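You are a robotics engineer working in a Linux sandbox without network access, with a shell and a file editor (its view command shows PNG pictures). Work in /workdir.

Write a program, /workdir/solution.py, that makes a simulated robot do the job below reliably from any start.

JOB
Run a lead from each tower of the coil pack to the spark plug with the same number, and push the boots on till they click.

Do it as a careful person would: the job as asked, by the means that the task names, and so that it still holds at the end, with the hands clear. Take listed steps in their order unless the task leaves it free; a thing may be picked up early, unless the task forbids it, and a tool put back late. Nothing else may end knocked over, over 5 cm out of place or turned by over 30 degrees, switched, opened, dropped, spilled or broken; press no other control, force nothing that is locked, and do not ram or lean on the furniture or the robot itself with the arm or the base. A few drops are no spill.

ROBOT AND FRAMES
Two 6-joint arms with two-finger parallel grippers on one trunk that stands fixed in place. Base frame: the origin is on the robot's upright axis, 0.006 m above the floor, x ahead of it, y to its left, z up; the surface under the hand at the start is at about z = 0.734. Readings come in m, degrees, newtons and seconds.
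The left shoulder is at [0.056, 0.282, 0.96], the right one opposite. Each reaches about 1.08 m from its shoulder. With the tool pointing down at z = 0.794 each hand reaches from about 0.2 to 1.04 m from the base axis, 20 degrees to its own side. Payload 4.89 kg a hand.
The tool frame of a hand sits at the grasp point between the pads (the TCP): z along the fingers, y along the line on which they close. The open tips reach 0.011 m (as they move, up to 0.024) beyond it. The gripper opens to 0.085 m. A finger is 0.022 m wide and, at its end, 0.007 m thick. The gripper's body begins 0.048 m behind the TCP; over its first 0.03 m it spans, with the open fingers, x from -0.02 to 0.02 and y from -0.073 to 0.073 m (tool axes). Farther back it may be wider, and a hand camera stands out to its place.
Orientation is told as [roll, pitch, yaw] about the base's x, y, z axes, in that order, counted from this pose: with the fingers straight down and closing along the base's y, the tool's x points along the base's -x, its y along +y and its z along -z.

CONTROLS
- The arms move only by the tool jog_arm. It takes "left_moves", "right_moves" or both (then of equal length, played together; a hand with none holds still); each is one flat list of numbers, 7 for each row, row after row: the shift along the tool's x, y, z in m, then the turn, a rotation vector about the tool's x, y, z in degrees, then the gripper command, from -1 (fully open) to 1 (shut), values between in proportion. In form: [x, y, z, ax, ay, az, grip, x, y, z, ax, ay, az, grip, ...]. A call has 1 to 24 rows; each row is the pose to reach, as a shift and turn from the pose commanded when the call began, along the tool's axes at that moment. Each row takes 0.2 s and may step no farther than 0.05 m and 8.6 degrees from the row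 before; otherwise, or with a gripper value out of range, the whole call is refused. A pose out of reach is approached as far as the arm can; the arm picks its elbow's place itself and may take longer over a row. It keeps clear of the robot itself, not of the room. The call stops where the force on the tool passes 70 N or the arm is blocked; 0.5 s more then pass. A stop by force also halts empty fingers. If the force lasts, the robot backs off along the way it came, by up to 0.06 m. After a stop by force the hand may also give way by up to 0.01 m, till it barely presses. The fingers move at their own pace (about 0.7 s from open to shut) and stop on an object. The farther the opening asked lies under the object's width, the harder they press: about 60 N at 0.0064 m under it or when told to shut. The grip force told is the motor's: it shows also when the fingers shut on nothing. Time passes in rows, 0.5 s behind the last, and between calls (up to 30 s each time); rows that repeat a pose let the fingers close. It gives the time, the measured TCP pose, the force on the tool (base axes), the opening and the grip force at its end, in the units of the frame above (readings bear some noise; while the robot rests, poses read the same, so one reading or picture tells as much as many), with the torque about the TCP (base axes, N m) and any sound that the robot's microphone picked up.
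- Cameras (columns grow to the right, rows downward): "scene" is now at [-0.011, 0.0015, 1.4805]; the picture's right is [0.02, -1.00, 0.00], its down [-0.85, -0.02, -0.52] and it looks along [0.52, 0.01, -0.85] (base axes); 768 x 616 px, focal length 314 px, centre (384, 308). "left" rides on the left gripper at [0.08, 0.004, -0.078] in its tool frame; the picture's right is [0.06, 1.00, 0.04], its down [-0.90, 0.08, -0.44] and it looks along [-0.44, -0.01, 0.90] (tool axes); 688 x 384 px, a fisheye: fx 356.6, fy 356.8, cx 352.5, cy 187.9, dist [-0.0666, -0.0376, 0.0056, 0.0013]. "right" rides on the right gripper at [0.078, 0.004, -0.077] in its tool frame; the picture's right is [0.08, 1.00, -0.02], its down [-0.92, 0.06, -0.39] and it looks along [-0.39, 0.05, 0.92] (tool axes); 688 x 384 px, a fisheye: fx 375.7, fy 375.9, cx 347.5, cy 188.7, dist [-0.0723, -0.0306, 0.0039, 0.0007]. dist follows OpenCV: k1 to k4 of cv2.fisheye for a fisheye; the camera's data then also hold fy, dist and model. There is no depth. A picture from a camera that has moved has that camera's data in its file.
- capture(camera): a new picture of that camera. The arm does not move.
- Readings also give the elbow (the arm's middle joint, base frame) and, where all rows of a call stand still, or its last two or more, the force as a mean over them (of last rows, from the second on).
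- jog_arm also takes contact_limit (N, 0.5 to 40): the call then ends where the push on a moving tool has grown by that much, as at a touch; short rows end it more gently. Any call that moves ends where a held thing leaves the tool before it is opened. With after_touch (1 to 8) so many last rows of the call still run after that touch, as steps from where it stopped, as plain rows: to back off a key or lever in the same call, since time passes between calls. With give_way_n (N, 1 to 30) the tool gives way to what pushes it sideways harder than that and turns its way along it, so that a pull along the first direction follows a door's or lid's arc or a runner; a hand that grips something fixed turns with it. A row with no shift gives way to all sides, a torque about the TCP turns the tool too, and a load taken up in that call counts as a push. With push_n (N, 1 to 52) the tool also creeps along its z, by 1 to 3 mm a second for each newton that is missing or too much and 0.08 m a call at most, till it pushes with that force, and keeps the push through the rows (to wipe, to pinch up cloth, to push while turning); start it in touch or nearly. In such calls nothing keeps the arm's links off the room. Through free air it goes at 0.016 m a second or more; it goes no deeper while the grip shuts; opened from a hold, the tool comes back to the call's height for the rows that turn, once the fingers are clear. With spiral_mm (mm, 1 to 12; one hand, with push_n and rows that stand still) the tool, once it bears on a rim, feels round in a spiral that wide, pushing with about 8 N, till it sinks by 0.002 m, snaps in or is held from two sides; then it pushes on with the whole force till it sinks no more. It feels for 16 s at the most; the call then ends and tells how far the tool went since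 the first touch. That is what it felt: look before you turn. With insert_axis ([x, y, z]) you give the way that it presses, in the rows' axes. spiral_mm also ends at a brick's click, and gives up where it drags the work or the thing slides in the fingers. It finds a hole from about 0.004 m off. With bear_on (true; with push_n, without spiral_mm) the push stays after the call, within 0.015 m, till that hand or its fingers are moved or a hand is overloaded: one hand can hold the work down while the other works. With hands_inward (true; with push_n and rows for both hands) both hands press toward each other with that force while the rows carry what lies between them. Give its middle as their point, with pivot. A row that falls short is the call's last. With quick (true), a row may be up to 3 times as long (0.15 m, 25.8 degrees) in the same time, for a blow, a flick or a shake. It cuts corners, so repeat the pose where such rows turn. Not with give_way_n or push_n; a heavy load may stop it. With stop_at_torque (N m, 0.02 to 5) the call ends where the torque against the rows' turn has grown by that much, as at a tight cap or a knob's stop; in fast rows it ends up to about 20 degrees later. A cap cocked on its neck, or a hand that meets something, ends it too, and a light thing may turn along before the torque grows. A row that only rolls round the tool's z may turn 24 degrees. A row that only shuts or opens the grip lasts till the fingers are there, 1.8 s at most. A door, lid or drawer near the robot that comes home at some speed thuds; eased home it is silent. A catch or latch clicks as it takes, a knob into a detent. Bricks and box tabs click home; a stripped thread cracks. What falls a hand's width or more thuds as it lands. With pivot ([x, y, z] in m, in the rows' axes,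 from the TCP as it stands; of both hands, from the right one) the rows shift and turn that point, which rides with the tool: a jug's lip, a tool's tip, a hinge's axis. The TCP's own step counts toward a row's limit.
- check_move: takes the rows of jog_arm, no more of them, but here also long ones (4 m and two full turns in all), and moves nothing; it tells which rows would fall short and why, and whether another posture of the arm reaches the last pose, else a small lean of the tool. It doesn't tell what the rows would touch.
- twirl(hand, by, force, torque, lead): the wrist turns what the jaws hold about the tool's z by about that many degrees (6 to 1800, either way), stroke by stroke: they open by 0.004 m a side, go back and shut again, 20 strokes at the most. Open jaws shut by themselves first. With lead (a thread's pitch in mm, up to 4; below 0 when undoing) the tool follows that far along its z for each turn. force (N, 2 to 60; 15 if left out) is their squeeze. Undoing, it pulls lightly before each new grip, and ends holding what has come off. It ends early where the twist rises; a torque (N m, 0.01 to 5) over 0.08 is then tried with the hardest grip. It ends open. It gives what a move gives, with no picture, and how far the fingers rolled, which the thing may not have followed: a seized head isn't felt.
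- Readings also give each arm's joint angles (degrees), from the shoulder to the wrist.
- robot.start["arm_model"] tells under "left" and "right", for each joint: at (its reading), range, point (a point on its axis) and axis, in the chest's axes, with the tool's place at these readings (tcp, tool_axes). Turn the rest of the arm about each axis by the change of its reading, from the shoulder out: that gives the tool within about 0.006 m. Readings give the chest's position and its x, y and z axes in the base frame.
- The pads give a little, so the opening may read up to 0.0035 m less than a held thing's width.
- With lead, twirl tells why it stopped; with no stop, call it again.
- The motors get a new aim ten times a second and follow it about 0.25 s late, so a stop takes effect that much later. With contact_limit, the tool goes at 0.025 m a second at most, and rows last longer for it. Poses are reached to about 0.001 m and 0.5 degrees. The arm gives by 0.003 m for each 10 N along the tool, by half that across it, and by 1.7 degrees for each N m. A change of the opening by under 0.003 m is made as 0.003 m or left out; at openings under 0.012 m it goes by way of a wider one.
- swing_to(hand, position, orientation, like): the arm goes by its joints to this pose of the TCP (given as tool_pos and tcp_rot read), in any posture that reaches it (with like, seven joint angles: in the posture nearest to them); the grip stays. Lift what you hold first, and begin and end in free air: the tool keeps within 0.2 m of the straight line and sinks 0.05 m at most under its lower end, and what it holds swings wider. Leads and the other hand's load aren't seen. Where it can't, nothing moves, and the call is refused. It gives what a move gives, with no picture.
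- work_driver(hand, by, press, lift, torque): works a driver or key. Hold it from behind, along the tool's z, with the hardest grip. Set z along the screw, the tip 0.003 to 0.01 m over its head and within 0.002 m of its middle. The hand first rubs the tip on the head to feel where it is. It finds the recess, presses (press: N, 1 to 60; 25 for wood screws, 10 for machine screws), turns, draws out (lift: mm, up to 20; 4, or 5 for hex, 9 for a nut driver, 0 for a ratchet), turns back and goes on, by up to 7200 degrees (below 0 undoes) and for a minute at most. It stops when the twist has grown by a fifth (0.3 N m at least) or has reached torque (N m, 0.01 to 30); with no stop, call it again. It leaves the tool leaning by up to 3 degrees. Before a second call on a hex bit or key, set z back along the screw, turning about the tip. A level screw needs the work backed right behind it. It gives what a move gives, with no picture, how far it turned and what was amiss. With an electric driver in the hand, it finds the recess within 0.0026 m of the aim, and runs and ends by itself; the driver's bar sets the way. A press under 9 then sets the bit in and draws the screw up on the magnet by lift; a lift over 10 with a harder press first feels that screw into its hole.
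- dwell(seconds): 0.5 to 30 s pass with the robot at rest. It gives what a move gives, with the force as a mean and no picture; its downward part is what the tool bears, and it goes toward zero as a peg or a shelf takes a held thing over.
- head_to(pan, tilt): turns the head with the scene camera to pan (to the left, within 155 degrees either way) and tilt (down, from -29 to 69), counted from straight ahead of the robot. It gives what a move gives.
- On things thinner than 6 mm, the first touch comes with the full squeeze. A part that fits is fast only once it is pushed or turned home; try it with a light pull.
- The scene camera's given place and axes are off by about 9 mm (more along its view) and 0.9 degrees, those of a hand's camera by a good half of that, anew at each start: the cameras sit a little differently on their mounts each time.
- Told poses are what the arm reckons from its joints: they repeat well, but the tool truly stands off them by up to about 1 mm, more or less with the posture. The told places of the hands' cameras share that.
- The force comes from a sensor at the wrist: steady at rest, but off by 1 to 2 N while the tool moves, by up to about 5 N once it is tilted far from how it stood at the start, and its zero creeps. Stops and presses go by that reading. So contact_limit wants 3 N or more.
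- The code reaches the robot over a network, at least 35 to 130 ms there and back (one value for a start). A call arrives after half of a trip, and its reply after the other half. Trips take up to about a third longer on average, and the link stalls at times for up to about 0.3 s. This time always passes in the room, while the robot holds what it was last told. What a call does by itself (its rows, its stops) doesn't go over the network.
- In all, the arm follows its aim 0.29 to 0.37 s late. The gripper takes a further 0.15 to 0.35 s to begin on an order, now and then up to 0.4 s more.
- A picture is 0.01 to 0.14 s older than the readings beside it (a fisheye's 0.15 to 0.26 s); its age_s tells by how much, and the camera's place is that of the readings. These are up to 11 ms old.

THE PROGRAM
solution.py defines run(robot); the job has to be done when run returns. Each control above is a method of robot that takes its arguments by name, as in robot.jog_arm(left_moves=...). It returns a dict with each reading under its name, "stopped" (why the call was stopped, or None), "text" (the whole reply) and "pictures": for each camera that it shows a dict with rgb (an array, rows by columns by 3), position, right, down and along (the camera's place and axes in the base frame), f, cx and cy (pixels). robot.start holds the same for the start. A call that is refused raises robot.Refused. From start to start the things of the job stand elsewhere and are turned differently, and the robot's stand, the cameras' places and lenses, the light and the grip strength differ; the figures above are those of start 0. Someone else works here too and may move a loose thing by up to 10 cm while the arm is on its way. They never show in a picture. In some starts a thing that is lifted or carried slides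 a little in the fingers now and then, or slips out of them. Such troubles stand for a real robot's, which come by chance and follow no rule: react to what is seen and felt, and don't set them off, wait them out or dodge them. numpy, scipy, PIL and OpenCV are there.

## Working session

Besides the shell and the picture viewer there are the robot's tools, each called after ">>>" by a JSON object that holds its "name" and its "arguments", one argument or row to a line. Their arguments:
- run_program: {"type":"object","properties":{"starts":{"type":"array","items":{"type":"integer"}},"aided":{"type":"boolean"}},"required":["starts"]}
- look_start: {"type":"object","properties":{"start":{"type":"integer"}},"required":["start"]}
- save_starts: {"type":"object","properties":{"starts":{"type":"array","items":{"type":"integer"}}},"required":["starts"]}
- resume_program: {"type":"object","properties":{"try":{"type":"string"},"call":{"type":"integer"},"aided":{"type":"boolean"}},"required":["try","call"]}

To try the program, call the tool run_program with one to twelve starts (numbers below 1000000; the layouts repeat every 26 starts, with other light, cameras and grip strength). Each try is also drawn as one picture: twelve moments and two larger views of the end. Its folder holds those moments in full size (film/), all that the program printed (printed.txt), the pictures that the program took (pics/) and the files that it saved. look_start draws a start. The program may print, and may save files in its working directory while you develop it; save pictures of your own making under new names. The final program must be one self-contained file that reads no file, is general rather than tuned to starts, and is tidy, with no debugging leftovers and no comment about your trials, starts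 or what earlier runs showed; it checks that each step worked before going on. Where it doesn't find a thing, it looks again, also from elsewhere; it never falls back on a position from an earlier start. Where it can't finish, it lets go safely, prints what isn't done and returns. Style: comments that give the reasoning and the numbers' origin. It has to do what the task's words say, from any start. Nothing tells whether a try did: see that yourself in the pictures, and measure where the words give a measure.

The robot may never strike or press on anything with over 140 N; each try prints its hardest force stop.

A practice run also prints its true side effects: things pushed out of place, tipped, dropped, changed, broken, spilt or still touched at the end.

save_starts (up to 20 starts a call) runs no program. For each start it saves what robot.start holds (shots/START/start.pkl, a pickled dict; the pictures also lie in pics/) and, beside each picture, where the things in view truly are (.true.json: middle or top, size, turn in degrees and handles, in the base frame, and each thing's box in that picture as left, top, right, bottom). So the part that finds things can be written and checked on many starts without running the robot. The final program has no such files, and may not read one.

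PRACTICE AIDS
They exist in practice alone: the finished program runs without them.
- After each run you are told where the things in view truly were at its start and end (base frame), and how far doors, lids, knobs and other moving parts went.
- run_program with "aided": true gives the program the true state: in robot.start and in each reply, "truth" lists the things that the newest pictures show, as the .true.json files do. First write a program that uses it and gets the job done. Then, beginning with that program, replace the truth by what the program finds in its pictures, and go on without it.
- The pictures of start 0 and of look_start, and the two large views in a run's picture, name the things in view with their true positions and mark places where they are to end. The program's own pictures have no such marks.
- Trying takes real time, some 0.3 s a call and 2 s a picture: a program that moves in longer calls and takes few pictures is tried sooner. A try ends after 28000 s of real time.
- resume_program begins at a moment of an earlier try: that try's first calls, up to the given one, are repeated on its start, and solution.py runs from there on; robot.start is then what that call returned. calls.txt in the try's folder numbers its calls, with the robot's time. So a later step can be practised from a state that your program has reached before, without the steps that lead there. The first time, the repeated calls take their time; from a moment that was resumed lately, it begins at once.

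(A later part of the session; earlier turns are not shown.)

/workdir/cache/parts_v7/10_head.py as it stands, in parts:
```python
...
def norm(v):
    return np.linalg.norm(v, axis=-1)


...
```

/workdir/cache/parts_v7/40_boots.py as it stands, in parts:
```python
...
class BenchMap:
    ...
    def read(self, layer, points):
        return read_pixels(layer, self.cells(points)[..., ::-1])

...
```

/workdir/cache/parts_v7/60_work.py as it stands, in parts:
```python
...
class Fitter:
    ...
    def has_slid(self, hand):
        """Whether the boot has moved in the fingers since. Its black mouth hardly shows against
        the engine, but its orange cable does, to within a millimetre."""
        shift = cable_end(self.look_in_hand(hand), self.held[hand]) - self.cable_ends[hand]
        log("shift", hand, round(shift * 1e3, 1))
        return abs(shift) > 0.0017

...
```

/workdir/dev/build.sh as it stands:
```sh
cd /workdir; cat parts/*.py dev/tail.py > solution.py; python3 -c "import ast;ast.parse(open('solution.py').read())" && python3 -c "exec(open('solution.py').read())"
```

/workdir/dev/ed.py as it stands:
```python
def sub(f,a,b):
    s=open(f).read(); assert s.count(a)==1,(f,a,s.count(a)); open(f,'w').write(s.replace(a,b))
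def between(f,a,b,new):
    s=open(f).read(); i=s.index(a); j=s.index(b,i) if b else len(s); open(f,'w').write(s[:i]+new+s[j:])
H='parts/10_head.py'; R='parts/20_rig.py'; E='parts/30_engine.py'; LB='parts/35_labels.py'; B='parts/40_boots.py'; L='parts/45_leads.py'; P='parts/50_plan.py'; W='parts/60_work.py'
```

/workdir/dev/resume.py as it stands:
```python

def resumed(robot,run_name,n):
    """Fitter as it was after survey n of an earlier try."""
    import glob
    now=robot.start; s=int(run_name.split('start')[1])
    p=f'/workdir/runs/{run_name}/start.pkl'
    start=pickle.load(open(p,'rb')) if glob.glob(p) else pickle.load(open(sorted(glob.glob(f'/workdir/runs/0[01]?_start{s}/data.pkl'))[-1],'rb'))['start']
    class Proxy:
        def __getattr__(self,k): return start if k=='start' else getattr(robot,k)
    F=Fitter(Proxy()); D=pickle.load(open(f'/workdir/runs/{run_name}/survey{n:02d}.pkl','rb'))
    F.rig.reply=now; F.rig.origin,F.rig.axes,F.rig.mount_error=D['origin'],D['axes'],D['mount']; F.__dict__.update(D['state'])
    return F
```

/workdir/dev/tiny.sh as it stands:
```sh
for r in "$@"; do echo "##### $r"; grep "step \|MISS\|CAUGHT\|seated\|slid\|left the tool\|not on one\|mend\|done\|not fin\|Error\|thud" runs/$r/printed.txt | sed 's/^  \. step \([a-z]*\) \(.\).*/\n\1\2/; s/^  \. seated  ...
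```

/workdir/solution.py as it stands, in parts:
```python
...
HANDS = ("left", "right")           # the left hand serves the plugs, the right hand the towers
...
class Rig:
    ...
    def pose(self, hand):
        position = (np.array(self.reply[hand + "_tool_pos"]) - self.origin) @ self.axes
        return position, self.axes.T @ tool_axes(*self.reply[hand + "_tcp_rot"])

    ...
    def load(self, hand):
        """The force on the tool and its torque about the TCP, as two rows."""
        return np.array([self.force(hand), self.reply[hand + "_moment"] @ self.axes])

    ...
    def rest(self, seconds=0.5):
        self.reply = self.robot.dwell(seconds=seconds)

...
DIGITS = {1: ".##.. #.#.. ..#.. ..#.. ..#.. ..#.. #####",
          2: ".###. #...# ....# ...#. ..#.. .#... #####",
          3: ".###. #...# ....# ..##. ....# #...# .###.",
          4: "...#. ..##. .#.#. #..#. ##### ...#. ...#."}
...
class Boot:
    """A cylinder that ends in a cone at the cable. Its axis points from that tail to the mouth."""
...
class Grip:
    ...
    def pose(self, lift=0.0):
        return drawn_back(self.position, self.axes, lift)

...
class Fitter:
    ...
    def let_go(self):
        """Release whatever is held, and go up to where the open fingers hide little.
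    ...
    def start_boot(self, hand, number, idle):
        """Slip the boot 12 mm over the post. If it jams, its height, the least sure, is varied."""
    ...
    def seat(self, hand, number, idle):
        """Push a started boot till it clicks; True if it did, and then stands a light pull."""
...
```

View /workdir/view/a.jpg

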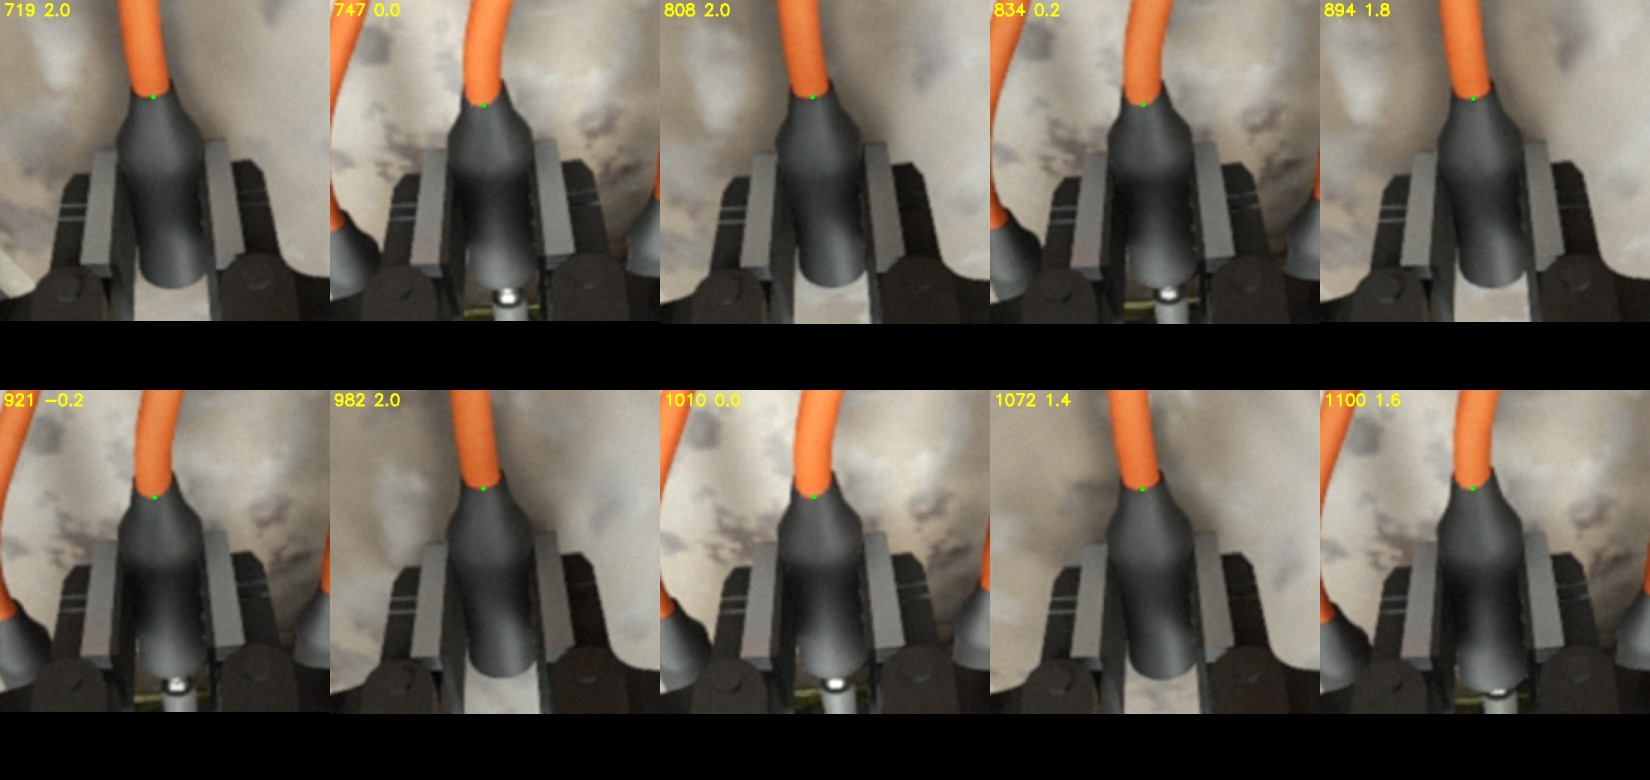

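```bash
cd /workdir && grep -n "capture" runs/032_start136/calls.txt | awk '{print}' | grep " 74[5-9]\| 83[3-5]" | cut -c1-120; grep "=== survey" runs/032_start136/printed.txt | tail -7; grep -l "shift.* \(2\.[248]\|3\.8\|1\.8\)$" runs/0[23]*/printed.txt | xargs grep "shift.* \(2\.[248]\|3\.8\|1\.8\|-2.2\)$"
cat > dev/x.py <<'E'
def run(robot):
    F=resumed(robot,'032_start136',8); rig=F.rig; rig.opening={'left':0.0,'right':0.0}
    H=[h for h in pickle.load(open('/workdir/runs/032_start136/hand.pkl','rb')) if abs(h['time']-rig.reply['time_s'])<5]
    F.held={h['cam']['name']:Boot(*h['guess']) for h in H}; number=2; rig.rest()
    idle={hand: rig.load(hand) for hand in HANDS}
    print('RESULT',all(F.start_boot(hand, number, idle[hand]) for hand in HANDS) and all(F.seat(hand, number, idle[hand]) for hand in HANDS))
    F.let_go()
    print(' '*2500+'.')
E
cat parts/*.py dev/tail.py dev/resume.py dev/x.py > solution.py
```

```text
494:494 747.2 s capture
495:495 747.3 s capture
545:545 834.6 s capture
546:546 834.8 s capture
=== survey 7 robot 596 real 992 MB 378
=== survey 8 robot 703 real 1165 MB 378
=== survey 9 robot 791 real 1342 MB 378
=== survey 10 robot 878 real 1490 MB 378
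=== survey 11 robot 966 real 1650 MB 378
=== survey 12 robot 1055 real 1787 MB 378
=== survey 13 robot 1164 real 1983 MB 378
runs/028_start53/printed.txt:  . shift right 1.8
runs/031_start145/printed.txt:  . shift left 2.4
runs/031_start145/printed.txt:  . shift right 2.8
runs/031_start154/printed.txt:  . shift right 3.8
runs/031_start154/printed.txt:  . shift right 2.2
```

>>> {"name": "resume_program", "arguments": {
  "try": "032_start136",
  "call": 495
}}

```text
start 136: the program ran to its end; ended at 794 s after 43 calls; force stops 0; side effects: none; picture: runs/033_start136/film.png
truly, at the start (base frame, m): plug lead middle [0.485, 0.152, 0.754]; lead boot middle [0.403, 0.404, 0.751], turned -166.0 degrees; lead boot middle [0.595, -0.089, 0.751], turned 24.0 degrees; plug lead middle [0.514, -0.007, 0.75]; lead boot middle [0.519, 0.258, 0.751], turned -177.0 degrees; lead boot middle [0.504, -0.272, 0.751], turned -2.0 degrees; plug lead middle [0.495, 0.03, 0.75]; lead boot middle [0.404, 0.274, 0.752], turned -164.0 degrees; lead boot middle [0.54, -0.213, 0.751], turned -31.0 degrees; plug lead middle [0.473, -0.361, 0.748]; lead boot middle [0.474, -0.547, 0.752], turned 10.0 degrees; lead boot middle [0.47, -0.176, 0.751], turned -179.0 degrees; lead chart middle [0.806, -0.293, 0.879], turned -99.0 degrees
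truly, at the end (base frame, m): plug lead middle [0.442, -0.083, 0.78]; lead boot middle [0.548, 0.089, 0.802], turned -6.0 degrees; lead boot middle [0.554, -0.25, 0.802], turned 171.0 degrees; plug lead middle [0.451, 0.058, 0.788]; lead boot middle [0.544, 0.249, 0.803], turned 77.0 degrees; lead boot middle [0.552, -0.13, 0.802], turned -92.0 degrees; plug lead middle [0.451, -0.027, 0.79]; lead boot middle [0.546, 0.169, 0.802], turned 91.0 degrees; lead boot middle [0.553, -0.21, 0.803], turned 90.0 degrees; plug lead middle [0.462, -0.084, 0.788]; lead boot middle [0.553, -0.17, 0.803], turned 81.0 degrees; lead boot middle [0.549, 0.01, 0.802], turned -172.0 degrees; lead chart middle [0.806, -0.293, 0.879], turned -99.0 degrees
                                                                                                                                                                                                                                                                                                                                                                                                                                                                                                                                                                                                                                                                                                                                                                                                                                                                                                                                                                                                                                                                                                                                                                                                                                                                                                                                                                                                                                                                                                                                                                                                                                                                                                                  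                                                                                                                                                                                                                                                                                                                                                                                                                                                                                                                                                                                                                                                                                                                                                                                                                                                                                .
```

```bash
cd /workdir && cut -c1-150 runs/033*/printed.txt | head -70; for r in 031_start145 031_start154; do grep "=== survey\|shift\|click heard" runs/$r/printed.txt | head -24 | tr '\n' ' ' | cut -c1-900; python3 -c "
import pickle; print([(h['cam']['name'][0],round(h['time'],1)) for h in pickle.load(open('runs/$r/hand.pkl','rb'))])"; done
```

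```text
  . start left -1.3 [-0.62 -0.99 -0.2   0.14 -0.09  0.01] [0.1 0.1]
  . start left 2.8 [-0.6  -0.09  0.8   0.02 -0.1   0.02] [0.  0.2]
  . start left 7.0 [-0.6  -0.09  0.4   0.02 -0.1   0.  ] [-0.5 -0.1]
  . start left 11.1 [-0.8   0.02  0.7  -0.02 -0.11  0.01] [-0.  -0.1]
  . start right -0.5 [-0.19  0.5   0.5  -0.07 -0.01  0.  ] [-0.9 -0.6]
  . start right 3.1 [-0.3  -0.19  0.5   0.05 -0.01 -0.01] [ 0.1 -0.5]
  . start right 7.6 [-0.2  -0.2   0.    0.05 -0.   -0.01] [-0.5 -0. ]
  . start right 11.2 [-2.47  1.55  0.1   0.07 -0.08  0.02] [-0.3  0.2]
  . seat left 12.5 [-1.95  2.24 -2.1  -0.13 -0.01  0.05]
  . seat left 14.6 [-5.45  2.51  0.3  -0.04 -0.08  0.08]
  . seat left 18.4 [-3.89  0.58 -1.2   0.01 -0.08  0.05]
  . seat left 21.3 [-4.11 -0.22 -1.1  -0.04 -0.11  0.02]
  . seat left 22.0 [-5.6   0.11 -0.3  -0.11 -0.02  0.03]
  . seat left 23.2 [-10.7    0.22   0.7    0.04   0.07   0.05]
  . seat left 24.0 [-14.89   0.8    1.7    0.05   0.1    0.07]
  . seat left 27.8 [-10.78   1.22   0.8    0.07   0.15   0.04]
  . REPLY 765.0 None ['heard: snap'] [('left', array([-0.0434,  0.0401,  0.0776]), array([-10.3,   0.7,   0.1]), 0.0177)]
  . seat left 30.7 [-11.08   1.23   0.     0.05   0.11   0.05]
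  . seat left 30.9 [-15.83  -1.48   0.2   -0.07   0.31  -0.04]
  . seated left 1 16 30.8 [-4.67  1.5   0.3   0.04  0.19 -0.02]
plug 2: click heard; holds at a pull of 6 N
  . seat right 13.1 [-3.8   0.28 -0.2   0.01  0.01 -0.01]
  . seat right 14.3 [-7.49  0.75  1.4  -0.03  0.05 -0.01]
  . seat right 18.1 [-4.18  1.09  1.4  -0.03  0.   -0.01]
  . seat right 19.9 [-5.1   0.1   1.3   0.05 -0.   -0.04]
  . seat right 20.9 [-9.78  1.1   0.1  -0.04  0.09 -0.04]
  . seat right 21.7 [-14.75  -2.5    1.3   -0.01   0.15  -0.1 ]
  . seat right 22.9 [-19.48   1.1    2.7    0.04   0.23  -0.02]
  . REPLY 779.4 None ['heard: snap'] [('right', array([-0.0455, -0.3394,  0.0774]), array([-10. ,   0.8,  -2. ]), 0.0177)]
  . seat right 28.0 [-10.11  -0.59  -1.9    0.04   0.2   -0.01]
  . seat right 29.3 [-13.58   1.18   1.5   -0.03   0.11   0.03]
  . seated right 1 14 29.4 [-0.91 -0.48  0.5  -0.01 -0.01 -0.01]
tower 2: click heard; holds at a pull of 5 N
RESULT True
                                                                                                                                                      
=== survey 0 robot 34 real 65 MB 377 === survey 1 robot 97 real 145 MB 377   . shift left 2.4 === survey 2 robot 178 real 282 MB 377   . shift left -0.4   . shift right 2.8 === survey 3 robot 259 real 411 MB 377   . shift left -0.2   . shift right 0.0 plug 4: click heard; holds at a pull of 5 N tower 4: click heard; holds at a pull of 6 N === survey 4 robot 359 real 573 MB 377   . shift left -0.2   . shift right 0.0 plug 3: click heard; holds at a pull of 4 N tower 3: click heard; holds at a pull of 6 N === survey 5 robot 462 real 749 MB 377   . shift left -0.4   . shift right 0.0 plug 2: click heard; holds at a pull of 3 N tower 2: click heard; holds at a pull of 6 N === survey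 6 robot 562 real 929 MB 377   . shift left -0.2   . shift right -0.2 
[('l', 112.0), ('r', 112.0), ('l', 137.3), ('l', 193.4), ('r', 193.4), ('l', 220.1), ('r', 220.1), ('l', 274.4), ('r', 274.4), ('l', 299.8), ('r', 299.8), ('l', 374.8), ('r', 374.8), ('l', 404.3), ('r', 404.3), ('l', 477.3), ('r', 477.3), ('l', 507.6), ('r', 507.6), ('l', 577.9), ('r', 577.9), ('l', 605.6), ('r', 605.6)]
=== survey 0 robot 35 real 62 MB 377 === survey 1 robot 101 real 153 MB 377   . shift left 0.0   . shift right 3.8 === survey 2 robot 193 real 307 MB 377   . shift left -0.2   . shift right 0.2 plug 4: click heard; holds at a pull of 4 N tower 4: click heard; holds at a pull of 6 N === survey 3 robot 299 real 480 MB 377   . shift left 0.4   . shift right 2.2 === survey 4 robot 383 real 660 MB 377   . shift left -0.2   . shift right 0.0 plug 3: click heard; holds at a pull of 4 N tower 3: click heard; holds at a pull of 9 N === survey 5 robot 488 real 849 MB 377   . shift left -0.2   . shift right -0.2 plug 2: click heard; holds at a pull of 3 N tower 2: click heard; holds at a pull of 5 N === survey 6 robot 591 real 1040 MB 377 === survey 7 robot 645 real 1112 MB 377 
[('l', 116.3), ('r', 116.3), ('l', 146.3), ('r', 146.3), ('l', 208.6), ('r', 208.6), ('l', 242.1), ('r', 242.1), ('l', 314.2), ('r', 314.2), ('l', 342.9), ('r', 342.9), ('l', 397.7), ('r', 397.7), ('l', 425.0), ('r', 425.0), ('l', 502.8), ('r', 502.8), ('l', 531.1), ('r', 531.1), ('l', 660.6), ('r', 660.6), ('l', 685.7), ('r', 685.7)]
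```

```bash
cd /workdir && grep "capture" runs/031_start154/calls.txt | grep " 146\."; grep "capture" runs/031_start145/calls.txt | grep " 220\."
cat > dev/x.py <<'E'
def run(robot):
    name='031_start154' if robot.start['time_s']<180 else '031_start145'
    F=resumed(robot,name,1); rig=F.rig; rig.opening={'left':0.0,'right':0.0}
    H=[h for h in pickle.load(open(f'/workdir/runs/{name}/hand.pkl','rb')) if abs(h['time']-rig.reply['time_s'])<5]
    F.held={h['cam']['name']:Boot(*h['guess']) for h in H}; rig.rest(); number=min(DIGITS,key=lambda n:abs(F.posts['left',n][1]-rig.pose('left')[0][1]))
    idle={hand: rig.load(hand) for hand in HANDS}
    print('RESULT',all(F.start_boot(hand, number, idle[hand]) for hand in HANDS) and all(F.seat(hand, number, idle[hand]) for hand in HANDS))
    F.let_go()
    print(' '*2500+'.')
E
cat parts/*.py dev/tail.py dev/resume.py dev/x.py > solution.py
```

```text
101 146.4 s capture
102 146.5 s capture
149 220.1 s capture
150 220.2 s capture
```

>>> {"name": "resume_program", "arguments": {
  "try": "031_start154",
  "call": 102
}}

```text
start 154: the program ran to its end; ended at 198 s after 49 calls; force stops 0; side effects: none; picture: runs/034_start154/film.png
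truly, at the start (base frame, m): plug lead middle [0.303, 0.021, 0.744]; lead boot middle [0.32, 0.283, 0.748], turned 170.0 degrees; lead boot middle [0.27, -0.242, 0.748], turned 168.0 degrees; plug lead middle [0.347, -0.143, 0.744]; lead boot middle [0.395, 0.113, 0.748], turned -26.0 degrees; lead boot middle [0.385, -0.401, 0.748], turned -162.0 degrees; plug lead middle [0.484, -0.118, 0.744]; lead boot middle [0.487, 0.148, 0.748], turned 180.0 degrees; lead boot middle [0.465, -0.384, 0.748], turned 178.0 degrees; plug lead middle [0.432, 0.071, 0.744]; lead boot middle [0.425, 0.257, 0.748], turned 1.0 degrees; lead boot middle [0.432, -0.116, 0.748], turned 0.0 degrees; lead chart middle [0.759, -0.348, 0.874], turned -101.0 degrees
truly, at the end (base frame, m): plug lead middle [0.303, 0.021, 0.744]; lead boot middle [0.32, 0.283, 0.748], turned 170.0 degrees; lead boot middle [0.27, -0.242, 0.748], turned 168.0 degrees; plug lead middle [0.347, -0.143, 0.744]; lead boot middle [0.395, 0.113, 0.748], turned 52.0 degrees; lead boot middle [0.385, -0.401, 0.748], turned -160.0 degrees; plug lead middle [0.383, -0.077, 0.748]; lead boot middle [0.337, 0.185, 0.748], turned 10.0 degrees; lead boot middle [0.417, -0.341, 0.748], turned -171.0 degrees; plug lead middle [0.402, -0.101, 0.789]; lead boot middle [0.499, -0.015, 0.799], turned 176.0 degrees; lead boot middle [0.49, -0.195, 0.799], turned 153.0 degrees; lead chart middle [0.759, -0.348, 0.874], turned -101.0 degrees
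                                                                                                                                                                                                                                                                                                                                                                                                                                                                                                                                                                                                                                                                                                                                                                                                                                                                                                                                                                                                                                                                                                                                                                                                                                                                                                                                                                                                                                                                                                                                                                                                                                                                                                                                                                                                                                                                                                                                                                                                                                                                                                                                                                                                                                                                                                                                                                                                                                                                                                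                                                                                                  .
```

>>> {"name": "resume_program", "arguments": {
  "try": "031_start145",
  "call": 150
}}

```text
start 145: the program ran to its end; ended at 267 s after 44 calls; force stops 0; side effects: none; picture: runs/035_start145/film.png
truly, at the start (base frame, m): plug lead middle [0.521, -0.067, 0.745]; lead boot middle [0.489, 0.197, 0.749], turned -173.0 degrees; lead boot middle [0.552, -0.332, 0.749], turned 6.0 degrees; plug lead middle [0.599, -0.186, 0.745]; lead boot middle [0.584, 0.079, 0.749], turned -175.0 degrees; lead boot middle [0.588, -0.452, 0.749], turned -8.0 degrees; plug lead middle [0.63, -0.023, 0.745]; lead boot middle [0.611, 0.243, 0.749], turned -176.0 degrees; lead boot middle [0.646, -0.289, 0.749], turned 4.0 degrees; plug lead middle [0.693, -0.144, 0.745]; lead boot middle [0.693, 0.04, 0.749], turned 3.0 degrees; lead boot middle [0.689, -0.329, 0.749], turned 174.0 degrees
truly, at the end (base frame, m): plug lead middle [0.521, -0.067, 0.745]; lead boot middle [0.489, 0.197, 0.749], turned -173.0 degrees; lead boot middle [0.552, -0.332, 0.749], turned 6.0 degrees; plug lead middle [0.599, -0.186, 0.745]; lead boot middle [0.584, 0.079, 0.749], turned -175.0 degrees; lead boot middle [0.588, -0.452, 0.749], turned -8.0 degrees; plug lead middle [0.63, -0.023, 0.745]; lead boot middle [0.611, 0.243, 0.749], turned -176.0 degrees; lead boot middle [0.646, -0.289, 0.749], turned 4.0 degrees; plug lead middle [0.671, -0.15, 0.79]; lead boot middle [0.748, -0.045, 0.8], turned 154.0 degrees; lead boot middle [0.776, -0.223, 0.799], turned -114.0 degrees; lead chart middle [1.103, -0.347, 0.864], turned -76.0 degrees
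                                                                                                                                                                                                                                                                                                                                                                                                                                                                                                                                                                                                                                                                                                                                                                                                                                                                                                                                                                                                                                                                                                                                                                                                                                                                                                                                                                                                                                                                                                                                                                                                                                                                                                                                                                                                                                                                                                                                                                                                                                                                                                                                                                                                                                                                                                                                                                                                                                                                                                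                                                                                                  .
```

```bash
cd /workdir && for r in runs/034* runs/035*; do echo $r; grep "right\|RESULT" $r/printed.txt | cut -c1-110; done
```

```text
runs/034_start154
  . start right -0.9 [ 0.21 -0.19  0.9   0.02  0.04 -0.01] [0.1 0.5]
  . start right 2.9 [ 0.79  0.14  0.6  -0.01  0.12 -0.03] [0.3 0.5]
  . start right 7.0 [-1.64  0.71 -0.2  -0.18  0.03 -0.03] [0.3 0.4]
  . start right 9.8 [-3.93  0.39 -1.5  -0.06  0.07 -0.02] [-0.  -0.3]
  . start right 13.6 [-3.5  -0.09 -0.8  -0.03  0.17 -0.04] [-0.2 -0.7]
  . seat right 14.9 [-8.06 -0.94  0.6   0.06  0.2  -0.05]
  . seat right 16.6 [-9.96 -1.04 -1.5  -0.03  0.26 -0.05]
  . seat right 19.6 [-8.12 -1.74  0.4   0.    0.28 -0.04]
  . seat right 21.4 [-10.6    1.63   1.4    0.02   0.22   0.01]
  . seat right 21.5 [-18.08  -0.78   1.8   -0.06   0.33  -0.03]
  . seat right 22.7 [-19.77  -1.08   1.5   -0.1    0.5   -0.04]
  . seat right 22.8 [-26.81   1.25   3.6   -0.04   0.55  -0.02]
  . seat right 22.9 [-32.11   1.16   1.4   -0.06   0.64  -0.03]
  . seat right 25.4 [-32.93  -2.19   1.8   -0.01   0.64  -0.05]
  . REPLY 182.5 None ['heard: snap'] [('right', array([-0.0431, -0.3008,  0.0784]), array([-30.6,   0.6,  -1.7
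  . seat right 28.7 [-30.81   1.13  -0.9   -0.06   0.47   0.02]
  . seat right 30.3 [-34.46  -1.67   0.4   -0.04   0.61   0.01]
  . seated right 1 34 30.2 [-3.07 -0.57  1.1  -0.08  0.69  0.13]
RESULT True
runs/035_start145
  . start right -0.8 [-0.05  0.31  0.   -0.05 -0.02  0.02] [ 0.2 -0. ]
  . start right 3.4 [ 0.41  0.64 -0.1  -0.11  0.05  0.03] [ 0. -0.]
  . start right 6.2 [-0.83  0.53 -1.2  -0.01  0.05  0.02] [ 0.3 -0.3]
  . start right 10.6 [-0.37  0.87 -1.5  -0.08  0.05  0.01] [ 0.6 -1.1]
  . start right 13.3 [-5.74  0.19  0.1  -0.11  0.15  0.  ] [ 0.4 -1.4]
  . seat right 14.5 [-10.     0.76   0.4   -0.16   0.28  -0.01]
  . seat right 17.9 [-5.98 -0.68  0.1  -0.19  0.15 -0.02]
  . seat right 19.9 [-9.22 -0.68  1.7  -0.2   0.14  0.  ]
  . seat right 20.9 [-15.73  -0.87   0.7   -0.13   0.21  -0.01]
  . seat right 21.4 [-18.66  -0.21   1.5   -0.21   0.31  -0.01]
  . seat right 22.1 [-24.52  -1.41   2.7   -0.2    0.45  -0.04]
  . seat right 23.7 [-24.67  -1.08   1.    -0.15   0.54  -0.03]
  . seat right 27.3 [-22.28   0.57   0.1   -0.11   0.45   0.02]
  . REPLY 252.0 None ['heard: snap'] [('right', array([-0.0455, -0.3002,  0.0775]), array([-25.9,  -1.3,   1.2
  . seat right 28.7 [-25.05  -0.31   1.    -0.24   0.74   0.02]
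  . seat right 28.8 [-31.08  -0.68   2.5   -0.14   0.76   0.01]
  . seated right 1 31 28.7 [-2.62  2.03  0.   -0.16  0.54  0.03]
RESULT True
```

```bash
cd /workdir && python3 - <<'E'
exec(open('dev/ed.py').read())
sub(W,'''        """Whether the boot has moved in the fingers since. Its black mouth hardly shows against
        the engine, but its orange cable does, to within a millimetre."""
''','''        """Whether the boot has since moved in the fingers by more than its wide mouth forgives.

        The black mouth hardly shows against the engine, but the orange cable does, to within 1 mm.
        """
''')
sub(W,"return abs(shift) > 0.0017","return abs(shift) > 0.0035")
E
sh dev/build.sh
cat > /tmp/h.py <<'E'
import re,glob,numpy as np
from numpy import array
for f in sorted(glob.glob('/workdir/runs/0[23]*/printed.txt')):
    if not re.search('/(028|03[126789]|04.)_',f): continue
    T=open(f).read().split('\n'); out=[]
    for i,l in enumerate(T):
        m=re.match(r"  \. step hoist (\d) (\[.*\)\]) (\[\(array.*\)\]) (-?\d+)$",l)
        if not m: continue
        (h,pt,yaw,_,boot),=eval(m[2]); (pl,_),=eval(m[3]); d=int(m[4])
        j=next(k for k in range(i,len(T)) if T[k].startswith('=== survey'))
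        if any('MISS' in x or 'CAUGHT' in x for x in T[i:j]): continue
        for x in T[j+1:j+6]:
            if x.startswith('  . L'):
                B=eval(x[x.index('['):]); B=B if h=='l' else B[::-1]
                if all(B) and np.linalg.norm(B[0][0][:2]-pl)<(.03 if boot else .09):
                    v=B[1][0][:2]-B[0][0][:2]; s=1 if h=='r' else -1; u=s*np.array([np.cos(np.radians(d)),np.sin(np.radians(d))])
                    out.append(f"{h}{v@u:.2f}/{(v-u*(v@u))[0]:+.2f}({B[1][0][0]:.2f})"); break
        else: out.append('?')
    if out: print(f.split('/')[3],*out)
E
python3 /tmp/h.py
```

```text
028_start49 l0.50/-0.02(-0.25)
028_start54 l0.37/+0.03(-0.14)
028_start55 l0.53/-0.02(-0.27) ? l0.53/+0.00(-0.26)
031_start144 l0.37/-0.07(-0.26) r0.53/+0.02(-0.20) l0.38/+0.01(-0.21)
031_start146 l0.54/-0.00(-0.19)
032_start134 l0.53/+0.00(-0.25)
032_start135 r0.37/-0.03(-0.25)
032_start136 l0.52/-0.01(-0.24)
032_start138 l0.37/-0.01(-0.13) l0.52/-0.02(-0.22) r0.53/-0.03(-0.23) r0.54/-0.01(-0.22) r0.51/+0.04(-0.11) ? r0.52/-0.03(-0.19) r0.52/-0.06(-0.20) r0.52/-0.02(-0.15)
```

>>> {"name": "run_program", "arguments": {
  "starts": [140,141,142,143,147,148,149,150]
}}

```text
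start 140: the program ran to its end; ended at 1098 s after 761 calls; force stops 0; side effects: none; picture: runs/036_start140/film.png
truly, at the start (base frame, m): plug lead middle [0.456, 0.105, 0.747]; lead boot middle [0.35, 0.337, 0.752], turned -142.0 degrees; lead boot middle [0.447, -0.15, 0.752], turned -19.0 degrees; plug lead middle [0.608, 0.003, 0.747]; lead boot middle [0.549, 0.257, 0.752], turned -161.0 degrees; lead boot middle [0.575, -0.253, 0.752], turned -22.0 degrees; plug lead middle [0.495, 0.212, 0.747]; lead boot middle [0.443, 0.473, 0.752], turned -169.0 degrees; lead boot middle [0.541, -0.051, 0.752], turned 52.0 degrees; plug lead middle [0.608, 0.058, 0.75]; lead boot middle [0.6, 0.244, 0.752], turned -6.0 degrees; lead boot middle [0.654, -0.121, 0.752], turned -155.0 degrees
truly, at the end (base frame, m): plug lead middle [0.528, 0.059, 0.796]; lead boot middle [0.589, 0.266, 0.802], turned 105.0 degrees; lead boot middle [0.663, -0.106, 0.802], turned -141.0 degrees; plug lead middle [0.511, 0.139, 0.795]; lead boot middle [0.574, 0.344, 0.802], turned -167.0 degrees; lead boot middle [0.648, -0.028, 0.802], turned -53.0 degrees; plug lead middle [0.528, 0.0, 0.783]; lead boot middle [0.605, 0.187, 0.802], turned 139.0 degrees; lead boot middle [0.671, -0.146, 0.802], turned -58.0 degrees; plug lead middle [0.548, 0.002, 0.793]; lead boot middle [0.62, 0.109, 0.802], turned -83.0 degrees; lead boot middle [0.656, -0.068, 0.803], turned -80.0 degrees
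                                                                                                                                                                                                                                                                                                                                                                                                                                                                                                                                                                                                                                                                                                                                                                                                                                                                                                                                                                                                                                                                                                                                                                                                                                                                                                                                                                                                                                                                                                                                                                                                                                                                                                                                                                                                                                                                                                                                                                                                                                                                                                                                                                                                                                                                                                                                                                                                                                                                                                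                                                                                                  .

start 141: the program ran to its end; ended at 550 s after 444 calls; force stops 0; side effects: none; picture: runs/036_start141/film.png
truly, at the start (base frame, m): plug lead middle [0.451, -0.071, 0.741]; lead boot middle [0.392, 0.173, 0.745], turned 28.0 degrees; lead boot middle [0.453, -0.333, 0.745], turned -180.0 degrees; plug lead middle [0.491, -0.162, 0.741]; lead boot middle [0.524, 0.098, 0.745], turned -16.0 degrees; lead boot middle [0.521, -0.424, 0.745], turned -170.0 degrees; plug lead middle [0.621, 0.073, 0.741]; lead boot middle [0.561, 0.333, 0.745], turned -168.0 degrees; lead boot middle [0.679, -0.186, 0.745], turned 15.0 degrees; plug lead middle [0.585, 0.067, 0.744]; lead boot middle [0.645, 0.242, 0.745], turned -27.0 degrees; lead boot middle [0.554, -0.116, 0.745], turned 178.0 degrees
truly, at the end (base frame, m): plug lead middle [0.584, -0.088, 0.782]; lead boot middle [0.652, 0.117, 0.796], turned -77.0 degrees; lead boot middle [0.706, -0.258, 0.796], turned -93.0 degrees; plug lead middle [0.57, -0.006, 0.788]; lead boot middle [0.64, 0.197, 0.796], turned -50.0 degrees; lead boot middle [0.694, -0.179, 0.796], turned -75.0 degrees; plug lead middle [0.579, -0.147, 0.774]; lead boot middle [0.663, 0.038, 0.796], turned 107.0 degrees; lead boot middle [0.712, -0.298, 0.796], turned -108.0 degrees; plug lead middle [0.596, -0.145, 0.786]; lead boot middle [0.675, -0.041, 0.796], turned -34.0 degrees; lead boot middle [0.7, -0.219, 0.796], turned -123.0 degrees
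                                                                                                                                                                                                                                                                                                                                                                                                                                                                                                                                                                                                                                                                                                                                                                                                                                                                                                                                                                                                                                                                                                                                                                                                                                                                                                                                                                                                                                                                                                                                                                                                                                                                                                                                                                                                                                                                                                                                                                                                                                                                                                                                                                                                                                                                                                                                                                                                                                                                                                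                                                                                                  .

start 142: the program ran to its end; ended at 768 s after 548 calls; force stops 0; side effects: none; picture: runs/036_start142/film.png
truly, at the start (base frame, m): plug lead middle [0.393, 0.021, 0.743]; lead boot middle [0.465, 0.275, 0.747], turned -20.0 degrees; lead boot middle [0.362, -0.242, 0.747], turned 151.0 degrees; plug lead middle [0.497, -0.176, 0.744]; lead boot middle [0.616, 0.061, 0.747], turned -34.0 degrees; lead boot middle [0.418, -0.427, 0.747], turned 170.0 degrees; plug lead middle [0.522, 0.055, 0.746]; lead boot middle [0.524, 0.321, 0.747], turned 174.0 degrees; lead boot middle [0.537, -0.21, 0.749], turned -35.0 degrees; plug lead middle [0.582, -0.012, 0.748]; lead boot middle [0.596, 0.171, 0.747], turned -6.0 degrees; lead boot middle [0.604, -0.195, 0.747], turned -177.0 degrees; lead chart middle [0.828, -0.37, 0.879], turned -96.0 degrees
truly, at the end (base frame, m): plug lead middle [0.491, -0.092, 0.786]; lead boot middle [0.614, 0.084, 0.798], turned -118.0 degrees; lead boot middle [0.562, -0.292, 0.798], turned -120.0 degrees; plug lead middle [0.472, -0.151, 0.774]; lead boot middle [0.603, 0.005, 0.798], turned -96.0 degrees; lead boot middle [0.557, -0.332, 0.798], turned -99.0 degrees; plug lead middle [0.502, -0.013, 0.782]; lead boot middle [0.624, 0.163, 0.798], turned -92.0 degrees; lead boot middle [0.573, -0.213, 0.798], turned -111.0 degrees; plug lead middle [0.489, -0.146, 0.792]; lead boot middle [0.592, -0.075, 0.798], turned -96.0 degrees; lead boot middle [0.568, -0.252, 0.798], turned -100.0 degrees
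                                                                                                                                                                                                                                                                                                                                                                                                                                                                                                                                                                                                                                                                                                                                                                                                                                                                                                                                                                                                                                                                                                                                                                                                                                                                                                                                                                                                                                                                                                                                                                                                                                                                                                                                                                                                                                                                                                                                                                                                                                                                                                                                                                                                                                                                                                                                                                                                                                                                                                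                                                                                                  .

start 143: the program ran to its end; ended at 621 s after 489 calls; force stops 0; side effects: none; picture: runs/036_start143/film.png
truly, at the start (base frame, m): plug lead middle [0.379, -0.011, 0.753]; lead boot middle [0.487, 0.228, 0.757], turned -35.0 degrees; lead boot middle [0.352, -0.27, 0.757], turned -170.0 degrees; plug lead middle [0.477, -0.213, 0.753]; lead boot middle [0.481, 0.054, 0.757], turned 179.0 degrees; lead boot middle [0.474, -0.48, 0.757], turned 0.0 degrees; plug lead middle [0.624, -0.018, 0.753]; lead boot middle [0.681, 0.243, 0.757], turned 159.0 degrees; lead boot middle [0.587, -0.282, 0.757], turned -5.0 degrees; plug lead middle [0.54, -0.155, 0.753]; lead boot middle [0.538, 0.031, 0.757], turned 3.0 degrees; lead boot middle [0.545, -0.342, 0.757], turned 178.0 degrees; lead chart middle [0.815, -0.476, 0.881], turned -113.0 degrees
truly, at the end (base frame, m): plug lead middle [0.496, -0.175, 0.785]; lead boot middle [0.628, -0.02, 0.808], turned -26.0 degrees; lead boot middle [0.584, -0.357, 0.808], turned -137.0 degrees; plug lead middle [0.514, -0.117, 0.793]; lead boot middle [0.637, 0.059, 0.808], turned -42.0 degrees; lead boot middle [0.589, -0.317, 0.808], turned -130.0 degrees; plug lead middle [0.524, -0.038, 0.799]; lead boot middle [0.648, 0.138, 0.808], turned 65.0 degrees; lead boot middle [0.6, -0.238, 0.808], turned -48.0 degrees; plug lead middle [0.513, -0.177, 0.798]; lead boot middle [0.617, -0.099, 0.808], turned -67.0 degrees; lead boot middle [0.595, -0.278, 0.808], turned -104.0 degrees
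                                                                                                                                                                                                                                                                                                                                                                                                                                                                                                                                                                                                                                                                                                                                                                                                                                                                                                                                                                                                                                                                                                                                                                                                                                                                                                                                                                                                                                                                                                                                                                                                                                                                                                                                                                                                                                                                                                                                                                                                                                                                                                                                                                                                                                                                                                                                                                                                                                                                                                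                                                                                                  .

start 147: the program ran to its end; ended at 672 s after 505 calls; force stops 0; side effects: none; picture: runs/036_start147/film.png
truly, at the start (base frame, m): plug lead middle [0.639, -0.002, 0.737]; lead boot middle [0.606, 0.254, 0.741], turned -159.0 degrees; lead boot middle [0.584, -0.256, 0.741], turned -21.0 degrees; plug lead middle [0.69, -0.175, 0.737]; lead boot middle [0.731, 0.087, 0.741], turned 171.0 degrees; lead boot middle [0.649, -0.437, 0.741], turned -8.0 degrees; plug lead middle [0.745, -0.068, 0.737]; lead boot middle [0.741, 0.196, 0.741], turned 13.0 degrees; lead boot middle [0.719, -0.331, 0.741], turned -9.0 degrees; plug lead middle [0.753, -0.112, 0.741]; lead boot middle [0.787, 0.069, 0.741], turned 167.0 degrees; lead boot middle [0.754, -0.296, 0.742], turned 0.0 degrees
truly, at the end (base frame, m): plug lead middle [0.653, -0.141, 0.768]; lead boot middle [0.757, 0.032, 0.792], turned 89.0 degrees; lead boot middle [0.765, -0.307, 0.792], turned 162.0 degrees; plug lead middle [0.663, -0.081, 0.777]; lead boot middle [0.755, 0.112, 0.792], turned -9.0 degrees; lead boot middle [0.764, -0.267, 0.792], turned -164.0 degrees; plug lead middle [0.66, 0.0, 0.782]; lead boot middle [0.753, 0.192, 0.792], turned -86.0 degrees; lead boot middle [0.762, -0.187, 0.792], turned -173.0 degrees; plug lead middle [0.669, -0.141, 0.781]; lead boot middle [0.759, -0.048, 0.792], turned 37.0 degrees; lead boot middle [0.763, -0.227, 0.792], turned -125.0 degrees
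                                                                                                                                                                                                                                                                                                                                                                                                                                                                                                                                                                                                                                                                                                                                                                                                                                                                                                                                                                                                                                                                                                                                                                                                                                                                                                                                                                                                                                                                                                                                                                                                                                                                                                                                                                                                                                                                                                                                                                                                                                                                                                                                                                                                                                                                                                                                                                                                                                                                                                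                                                                                                  .

start 148: the program ran to its end; ended at 652 s after 501 calls; force stops 0; side effects: none; picture: runs/036_start148/film.png
truly, at the start (base frame, m): plug lead middle [0.386, -0.039, 0.74]; lead boot middle [0.448, 0.218, 0.744], turned 153.0 degrees; lead boot middle [0.376, -0.304, 0.744], turned -176.0 degrees; plug lead middle [0.447, -0.148, 0.74]; lead boot middle [0.469, 0.118, 0.744], turned 176.0 degrees; lead boot middle [0.399, -0.409, 0.744], turned -17.0 degrees; plug lead middle [0.545, -0.277, 0.74]; lead boot middle [0.493, -0.029, 0.744], turned -153.0 degrees; lead boot middle [0.466, -0.515, 0.744], turned -39.0 degrees; plug lead middle [0.614, -0.107, 0.741]; lead boot middle [0.62, 0.081, 0.745], turned 161.0 degrees; lead boot middle [0.634, -0.293, 0.745], turned 16.0 degrees; lead chart middle [0.828, -0.538, 0.868], turned -91.0 degrees
truly, at the end (base frame, m): plug lead middle [0.487, -0.213, 0.788]; lead boot middle [0.607, -0.036, 0.795], turned 148.0 degrees; lead boot middle [0.562, -0.413, 0.795], turned -104.0 degrees; plug lead middle [0.496, -0.134, 0.783]; lead boot middle [0.617, 0.044, 0.795], turned -47.0 degrees; lead boot middle [0.571, -0.333, 0.795], turned -98.0 degrees; plug lead middle [0.468, -0.272, 0.775]; lead boot middle [0.598, -0.115, 0.795], turned 82.0 degrees; lead boot middle [0.557, -0.452, 0.795], turned 83.0 degrees; plug lead middle [0.483, -0.277, 0.782]; lead boot middle [0.588, -0.195, 0.795], turned 82.0 degrees; lead boot middle [0.567, -0.373, 0.795], turned 86.0 degrees
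                                                                                                                                                                                                                                                                                                                                                                                                                                                                                                                                                                                                                                                                                                                                                                                                                                                                                                                                                                                                                                                                                                                                                                                                                                                                                                                                                                                                                                                                                                                                                                                                                                                                                                                                                                                                                                                                                                                                                                                                                                                                                                                                                                                                                                                                                                                                                                                                                                                                                                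                                                                                                  .

start 149: the program ran to its end; ended at 1116 s after 754 calls; force stops 0; side effects: none; picture: runs/036_start149/film.png
truly, at the start (base frame, m): plug lead middle [0.431, 0.048, 0.753]; lead boot middle [0.393, 0.306, 0.757], turned -154.0 degrees; lead boot middle [0.396, -0.214, 0.757], turned -16.0 degrees; plug lead middle [0.5, -0.043, 0.755]; lead boot middle [0.531, 0.221, 0.758], turned -28.0 degrees; lead boot middle [0.445, -0.28, 0.757], turned 113.0 degrees; plug lead middle [0.485, 0.077, 0.757]; lead boot middle [0.462, 0.343, 0.757], turned -176.0 degrees; lead boot middle [0.515, -0.188, 0.757], turned 4.0 degrees; plug lead middle [0.474, 0.037, 0.76]; lead boot middle [0.371, 0.186, 0.758], turned 36.0 degrees; lead boot middle [0.549, -0.127, 0.76], turned -134.0 degrees
truly, at the end (base frame, m): plug lead middle [0.513, -0.063, 0.792]; lead boot middle [0.595, 0.137, 0.808], turned 89.0 degrees; lead boot middle [0.631, -0.24, 0.808], turned 110.0 degrees; plug lead middle [0.518, -0.131, 0.779]; lead boot middle [0.602, 0.058, 0.808], turned 95.0 degrees; lead boot middle [0.635, -0.28, 0.808], turned 97.0 degrees; plug lead middle [0.508, 0.02, 0.788]; lead boot middle [0.587, 0.217, 0.808], turned 96.0 degrees; lead boot middle [0.623, -0.16, 0.808], turned 95.0 degrees; plug lead middle [0.53, -0.123, 0.796]; lead boot middle [0.61, -0.022, 0.808], turned -83.0 degrees; lead boot middle [0.627, -0.2, 0.808], turned -84.0 degrees
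                                                                                                                                                                                                                                                                                                                                                                                                                                                                                                                                                                                                                                                                                                                                                                                                                                                                                                                                                                                                                                                                                                                                                                                                                                                                                                                                                                                                                                                                                                                                                                                                                                                                                                                                                                                                                                                                                                                                                                                                                                                                                                                                                                                                                                                                                                                                                                                                                                                                                                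                                                                                                  .

start 150: the program ran to its end; ended at 705 s after 539 calls; force stops 0; side effects: none; picture: runs/036_start150/film.png
truly, at the start (base frame, m): plug lead middle [0.423, 0.003, 0.752]; lead boot middle [0.363, 0.261, 0.757], turned -164.0 degrees; lead boot middle [0.453, -0.261, 0.757], turned 1.0 degrees; plug lead middle [0.468, 0.036, 0.752]; lead boot middle [0.4, 0.293, 0.757], turned -165.0 degrees; lead boot middle [0.538, -0.22, 0.757], turned 15.0 degrees; plug lead middle [0.595, -0.007, 0.752]; lead boot middle [0.508, 0.244, 0.757], turned -161.0 degrees; lead boot middle [0.681, -0.259, 0.757], turned 17.0 degrees; plug lead middle [0.493, 0.02, 0.752]; lead boot middle [0.443, 0.199, 0.757], turned 12.0 degrees; lead boot middle [0.567, -0.149, 0.757], turned 31.0 degrees
truly, at the end (base frame, m): plug lead middle [0.553, -0.005, 0.794]; lead boot middle [0.611, 0.201, 0.807], turned 93.0 degrees; lead boot middle [0.685, -0.17, 0.807], turned 105.0 degrees; plug lead middle [0.565, -0.085, 0.794]; lead boot middle [0.626, 0.123, 0.807], turned 100.0 degrees; lead boot middle [0.701, -0.249, 0.807], turned 106.0 degrees; plug lead middle [0.569, -0.145, 0.785]; lead boot middle [0.642, 0.045, 0.807], turned 11.0 degrees; lead boot middle [0.71, -0.288, 0.807], turned 142.0 degrees; plug lead middle [0.588, -0.142, 0.796]; lead boot middle [0.658, -0.033, 0.807], turned -19.0 degrees; lead boot middle [0.694, -0.21, 0.807], turned 120.0 degrees
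                                                                                                                                                                                                                                                                                                                                                                                                                                                                                                                                                                                                                                                                                                                                                                                                                                                                                                                                                                                                                                                                                                                                                                                                                                                                                                                                                                                                                                                                                                                                                                                                                                                                                                                                                                                                                                                                                                                                                                                                                                                                                                                                                                                                                                                                                                                                                                                                                                                                                                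                                                                                                  .
```

```bash
cd /workdir && sh dev/tiny.sh $(cd runs; ls -d 036*) | sed 's/ [lr]1:[0-9]*N\/[0-9.]*//g'
```

```text
##### 036_start140
 drag0 MISS ['right'] | drag0 MISS ['left'] | drag0 MISS ['right'] | drag0 MISS ['right'] | drag0 | hoist2 | carry2 | carry2 CAUGHT | fit2 | hoist0 | hoist2 | hoist1 | fit2 | carry1 | fit0 | fit0 done: all four leads are clicked on at both ends 
##### 036_start141
 hoist2 | carry3 | fit2 | fit2 | fit0 | fit0 done: all four leads are clicked on at both ends 
##### 036_start142
 carry3 | carry0 | carry2 | fit0 | fit0 | fit1 | fit0 SLID | fit0 done: all four leads are clicked on at both ends 
##### 036_start143
 carry1 | carry1 | fit3 | fit0 SLID | fit1 | fit0 | fit0 done: all four leads are clicked on at both ends 
##### 036_start147
 carry2 | drag3 | carry1 | carry0 | fit2 | fit0 | fit1 | fit0 done: all four leads are clicked on at both ends 
##### 036_start148
 drag2 SLIP CAUGHT | drag0 | carry1 | fit1 | fit2 | fit0 | fit0 done: all four leads are clicked on at both ends 
##### 036_start149
 carry0 | carry3 | carry1 | fit1 SLIP CAUGHT | carry1 | fit3 SLIP CAUGHT | hoist0 | carry3 | fit3 | fit1 | hoist0 | hoist1 | fit0 | fit0 done: all four leads are clicked on at both ends 
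##### 036_start150
 carry0 | carry1 | fit0 | carry2 | fit0 | fit1 | carry0 | fit0 done: all four leads are clicked on at both ends 
```

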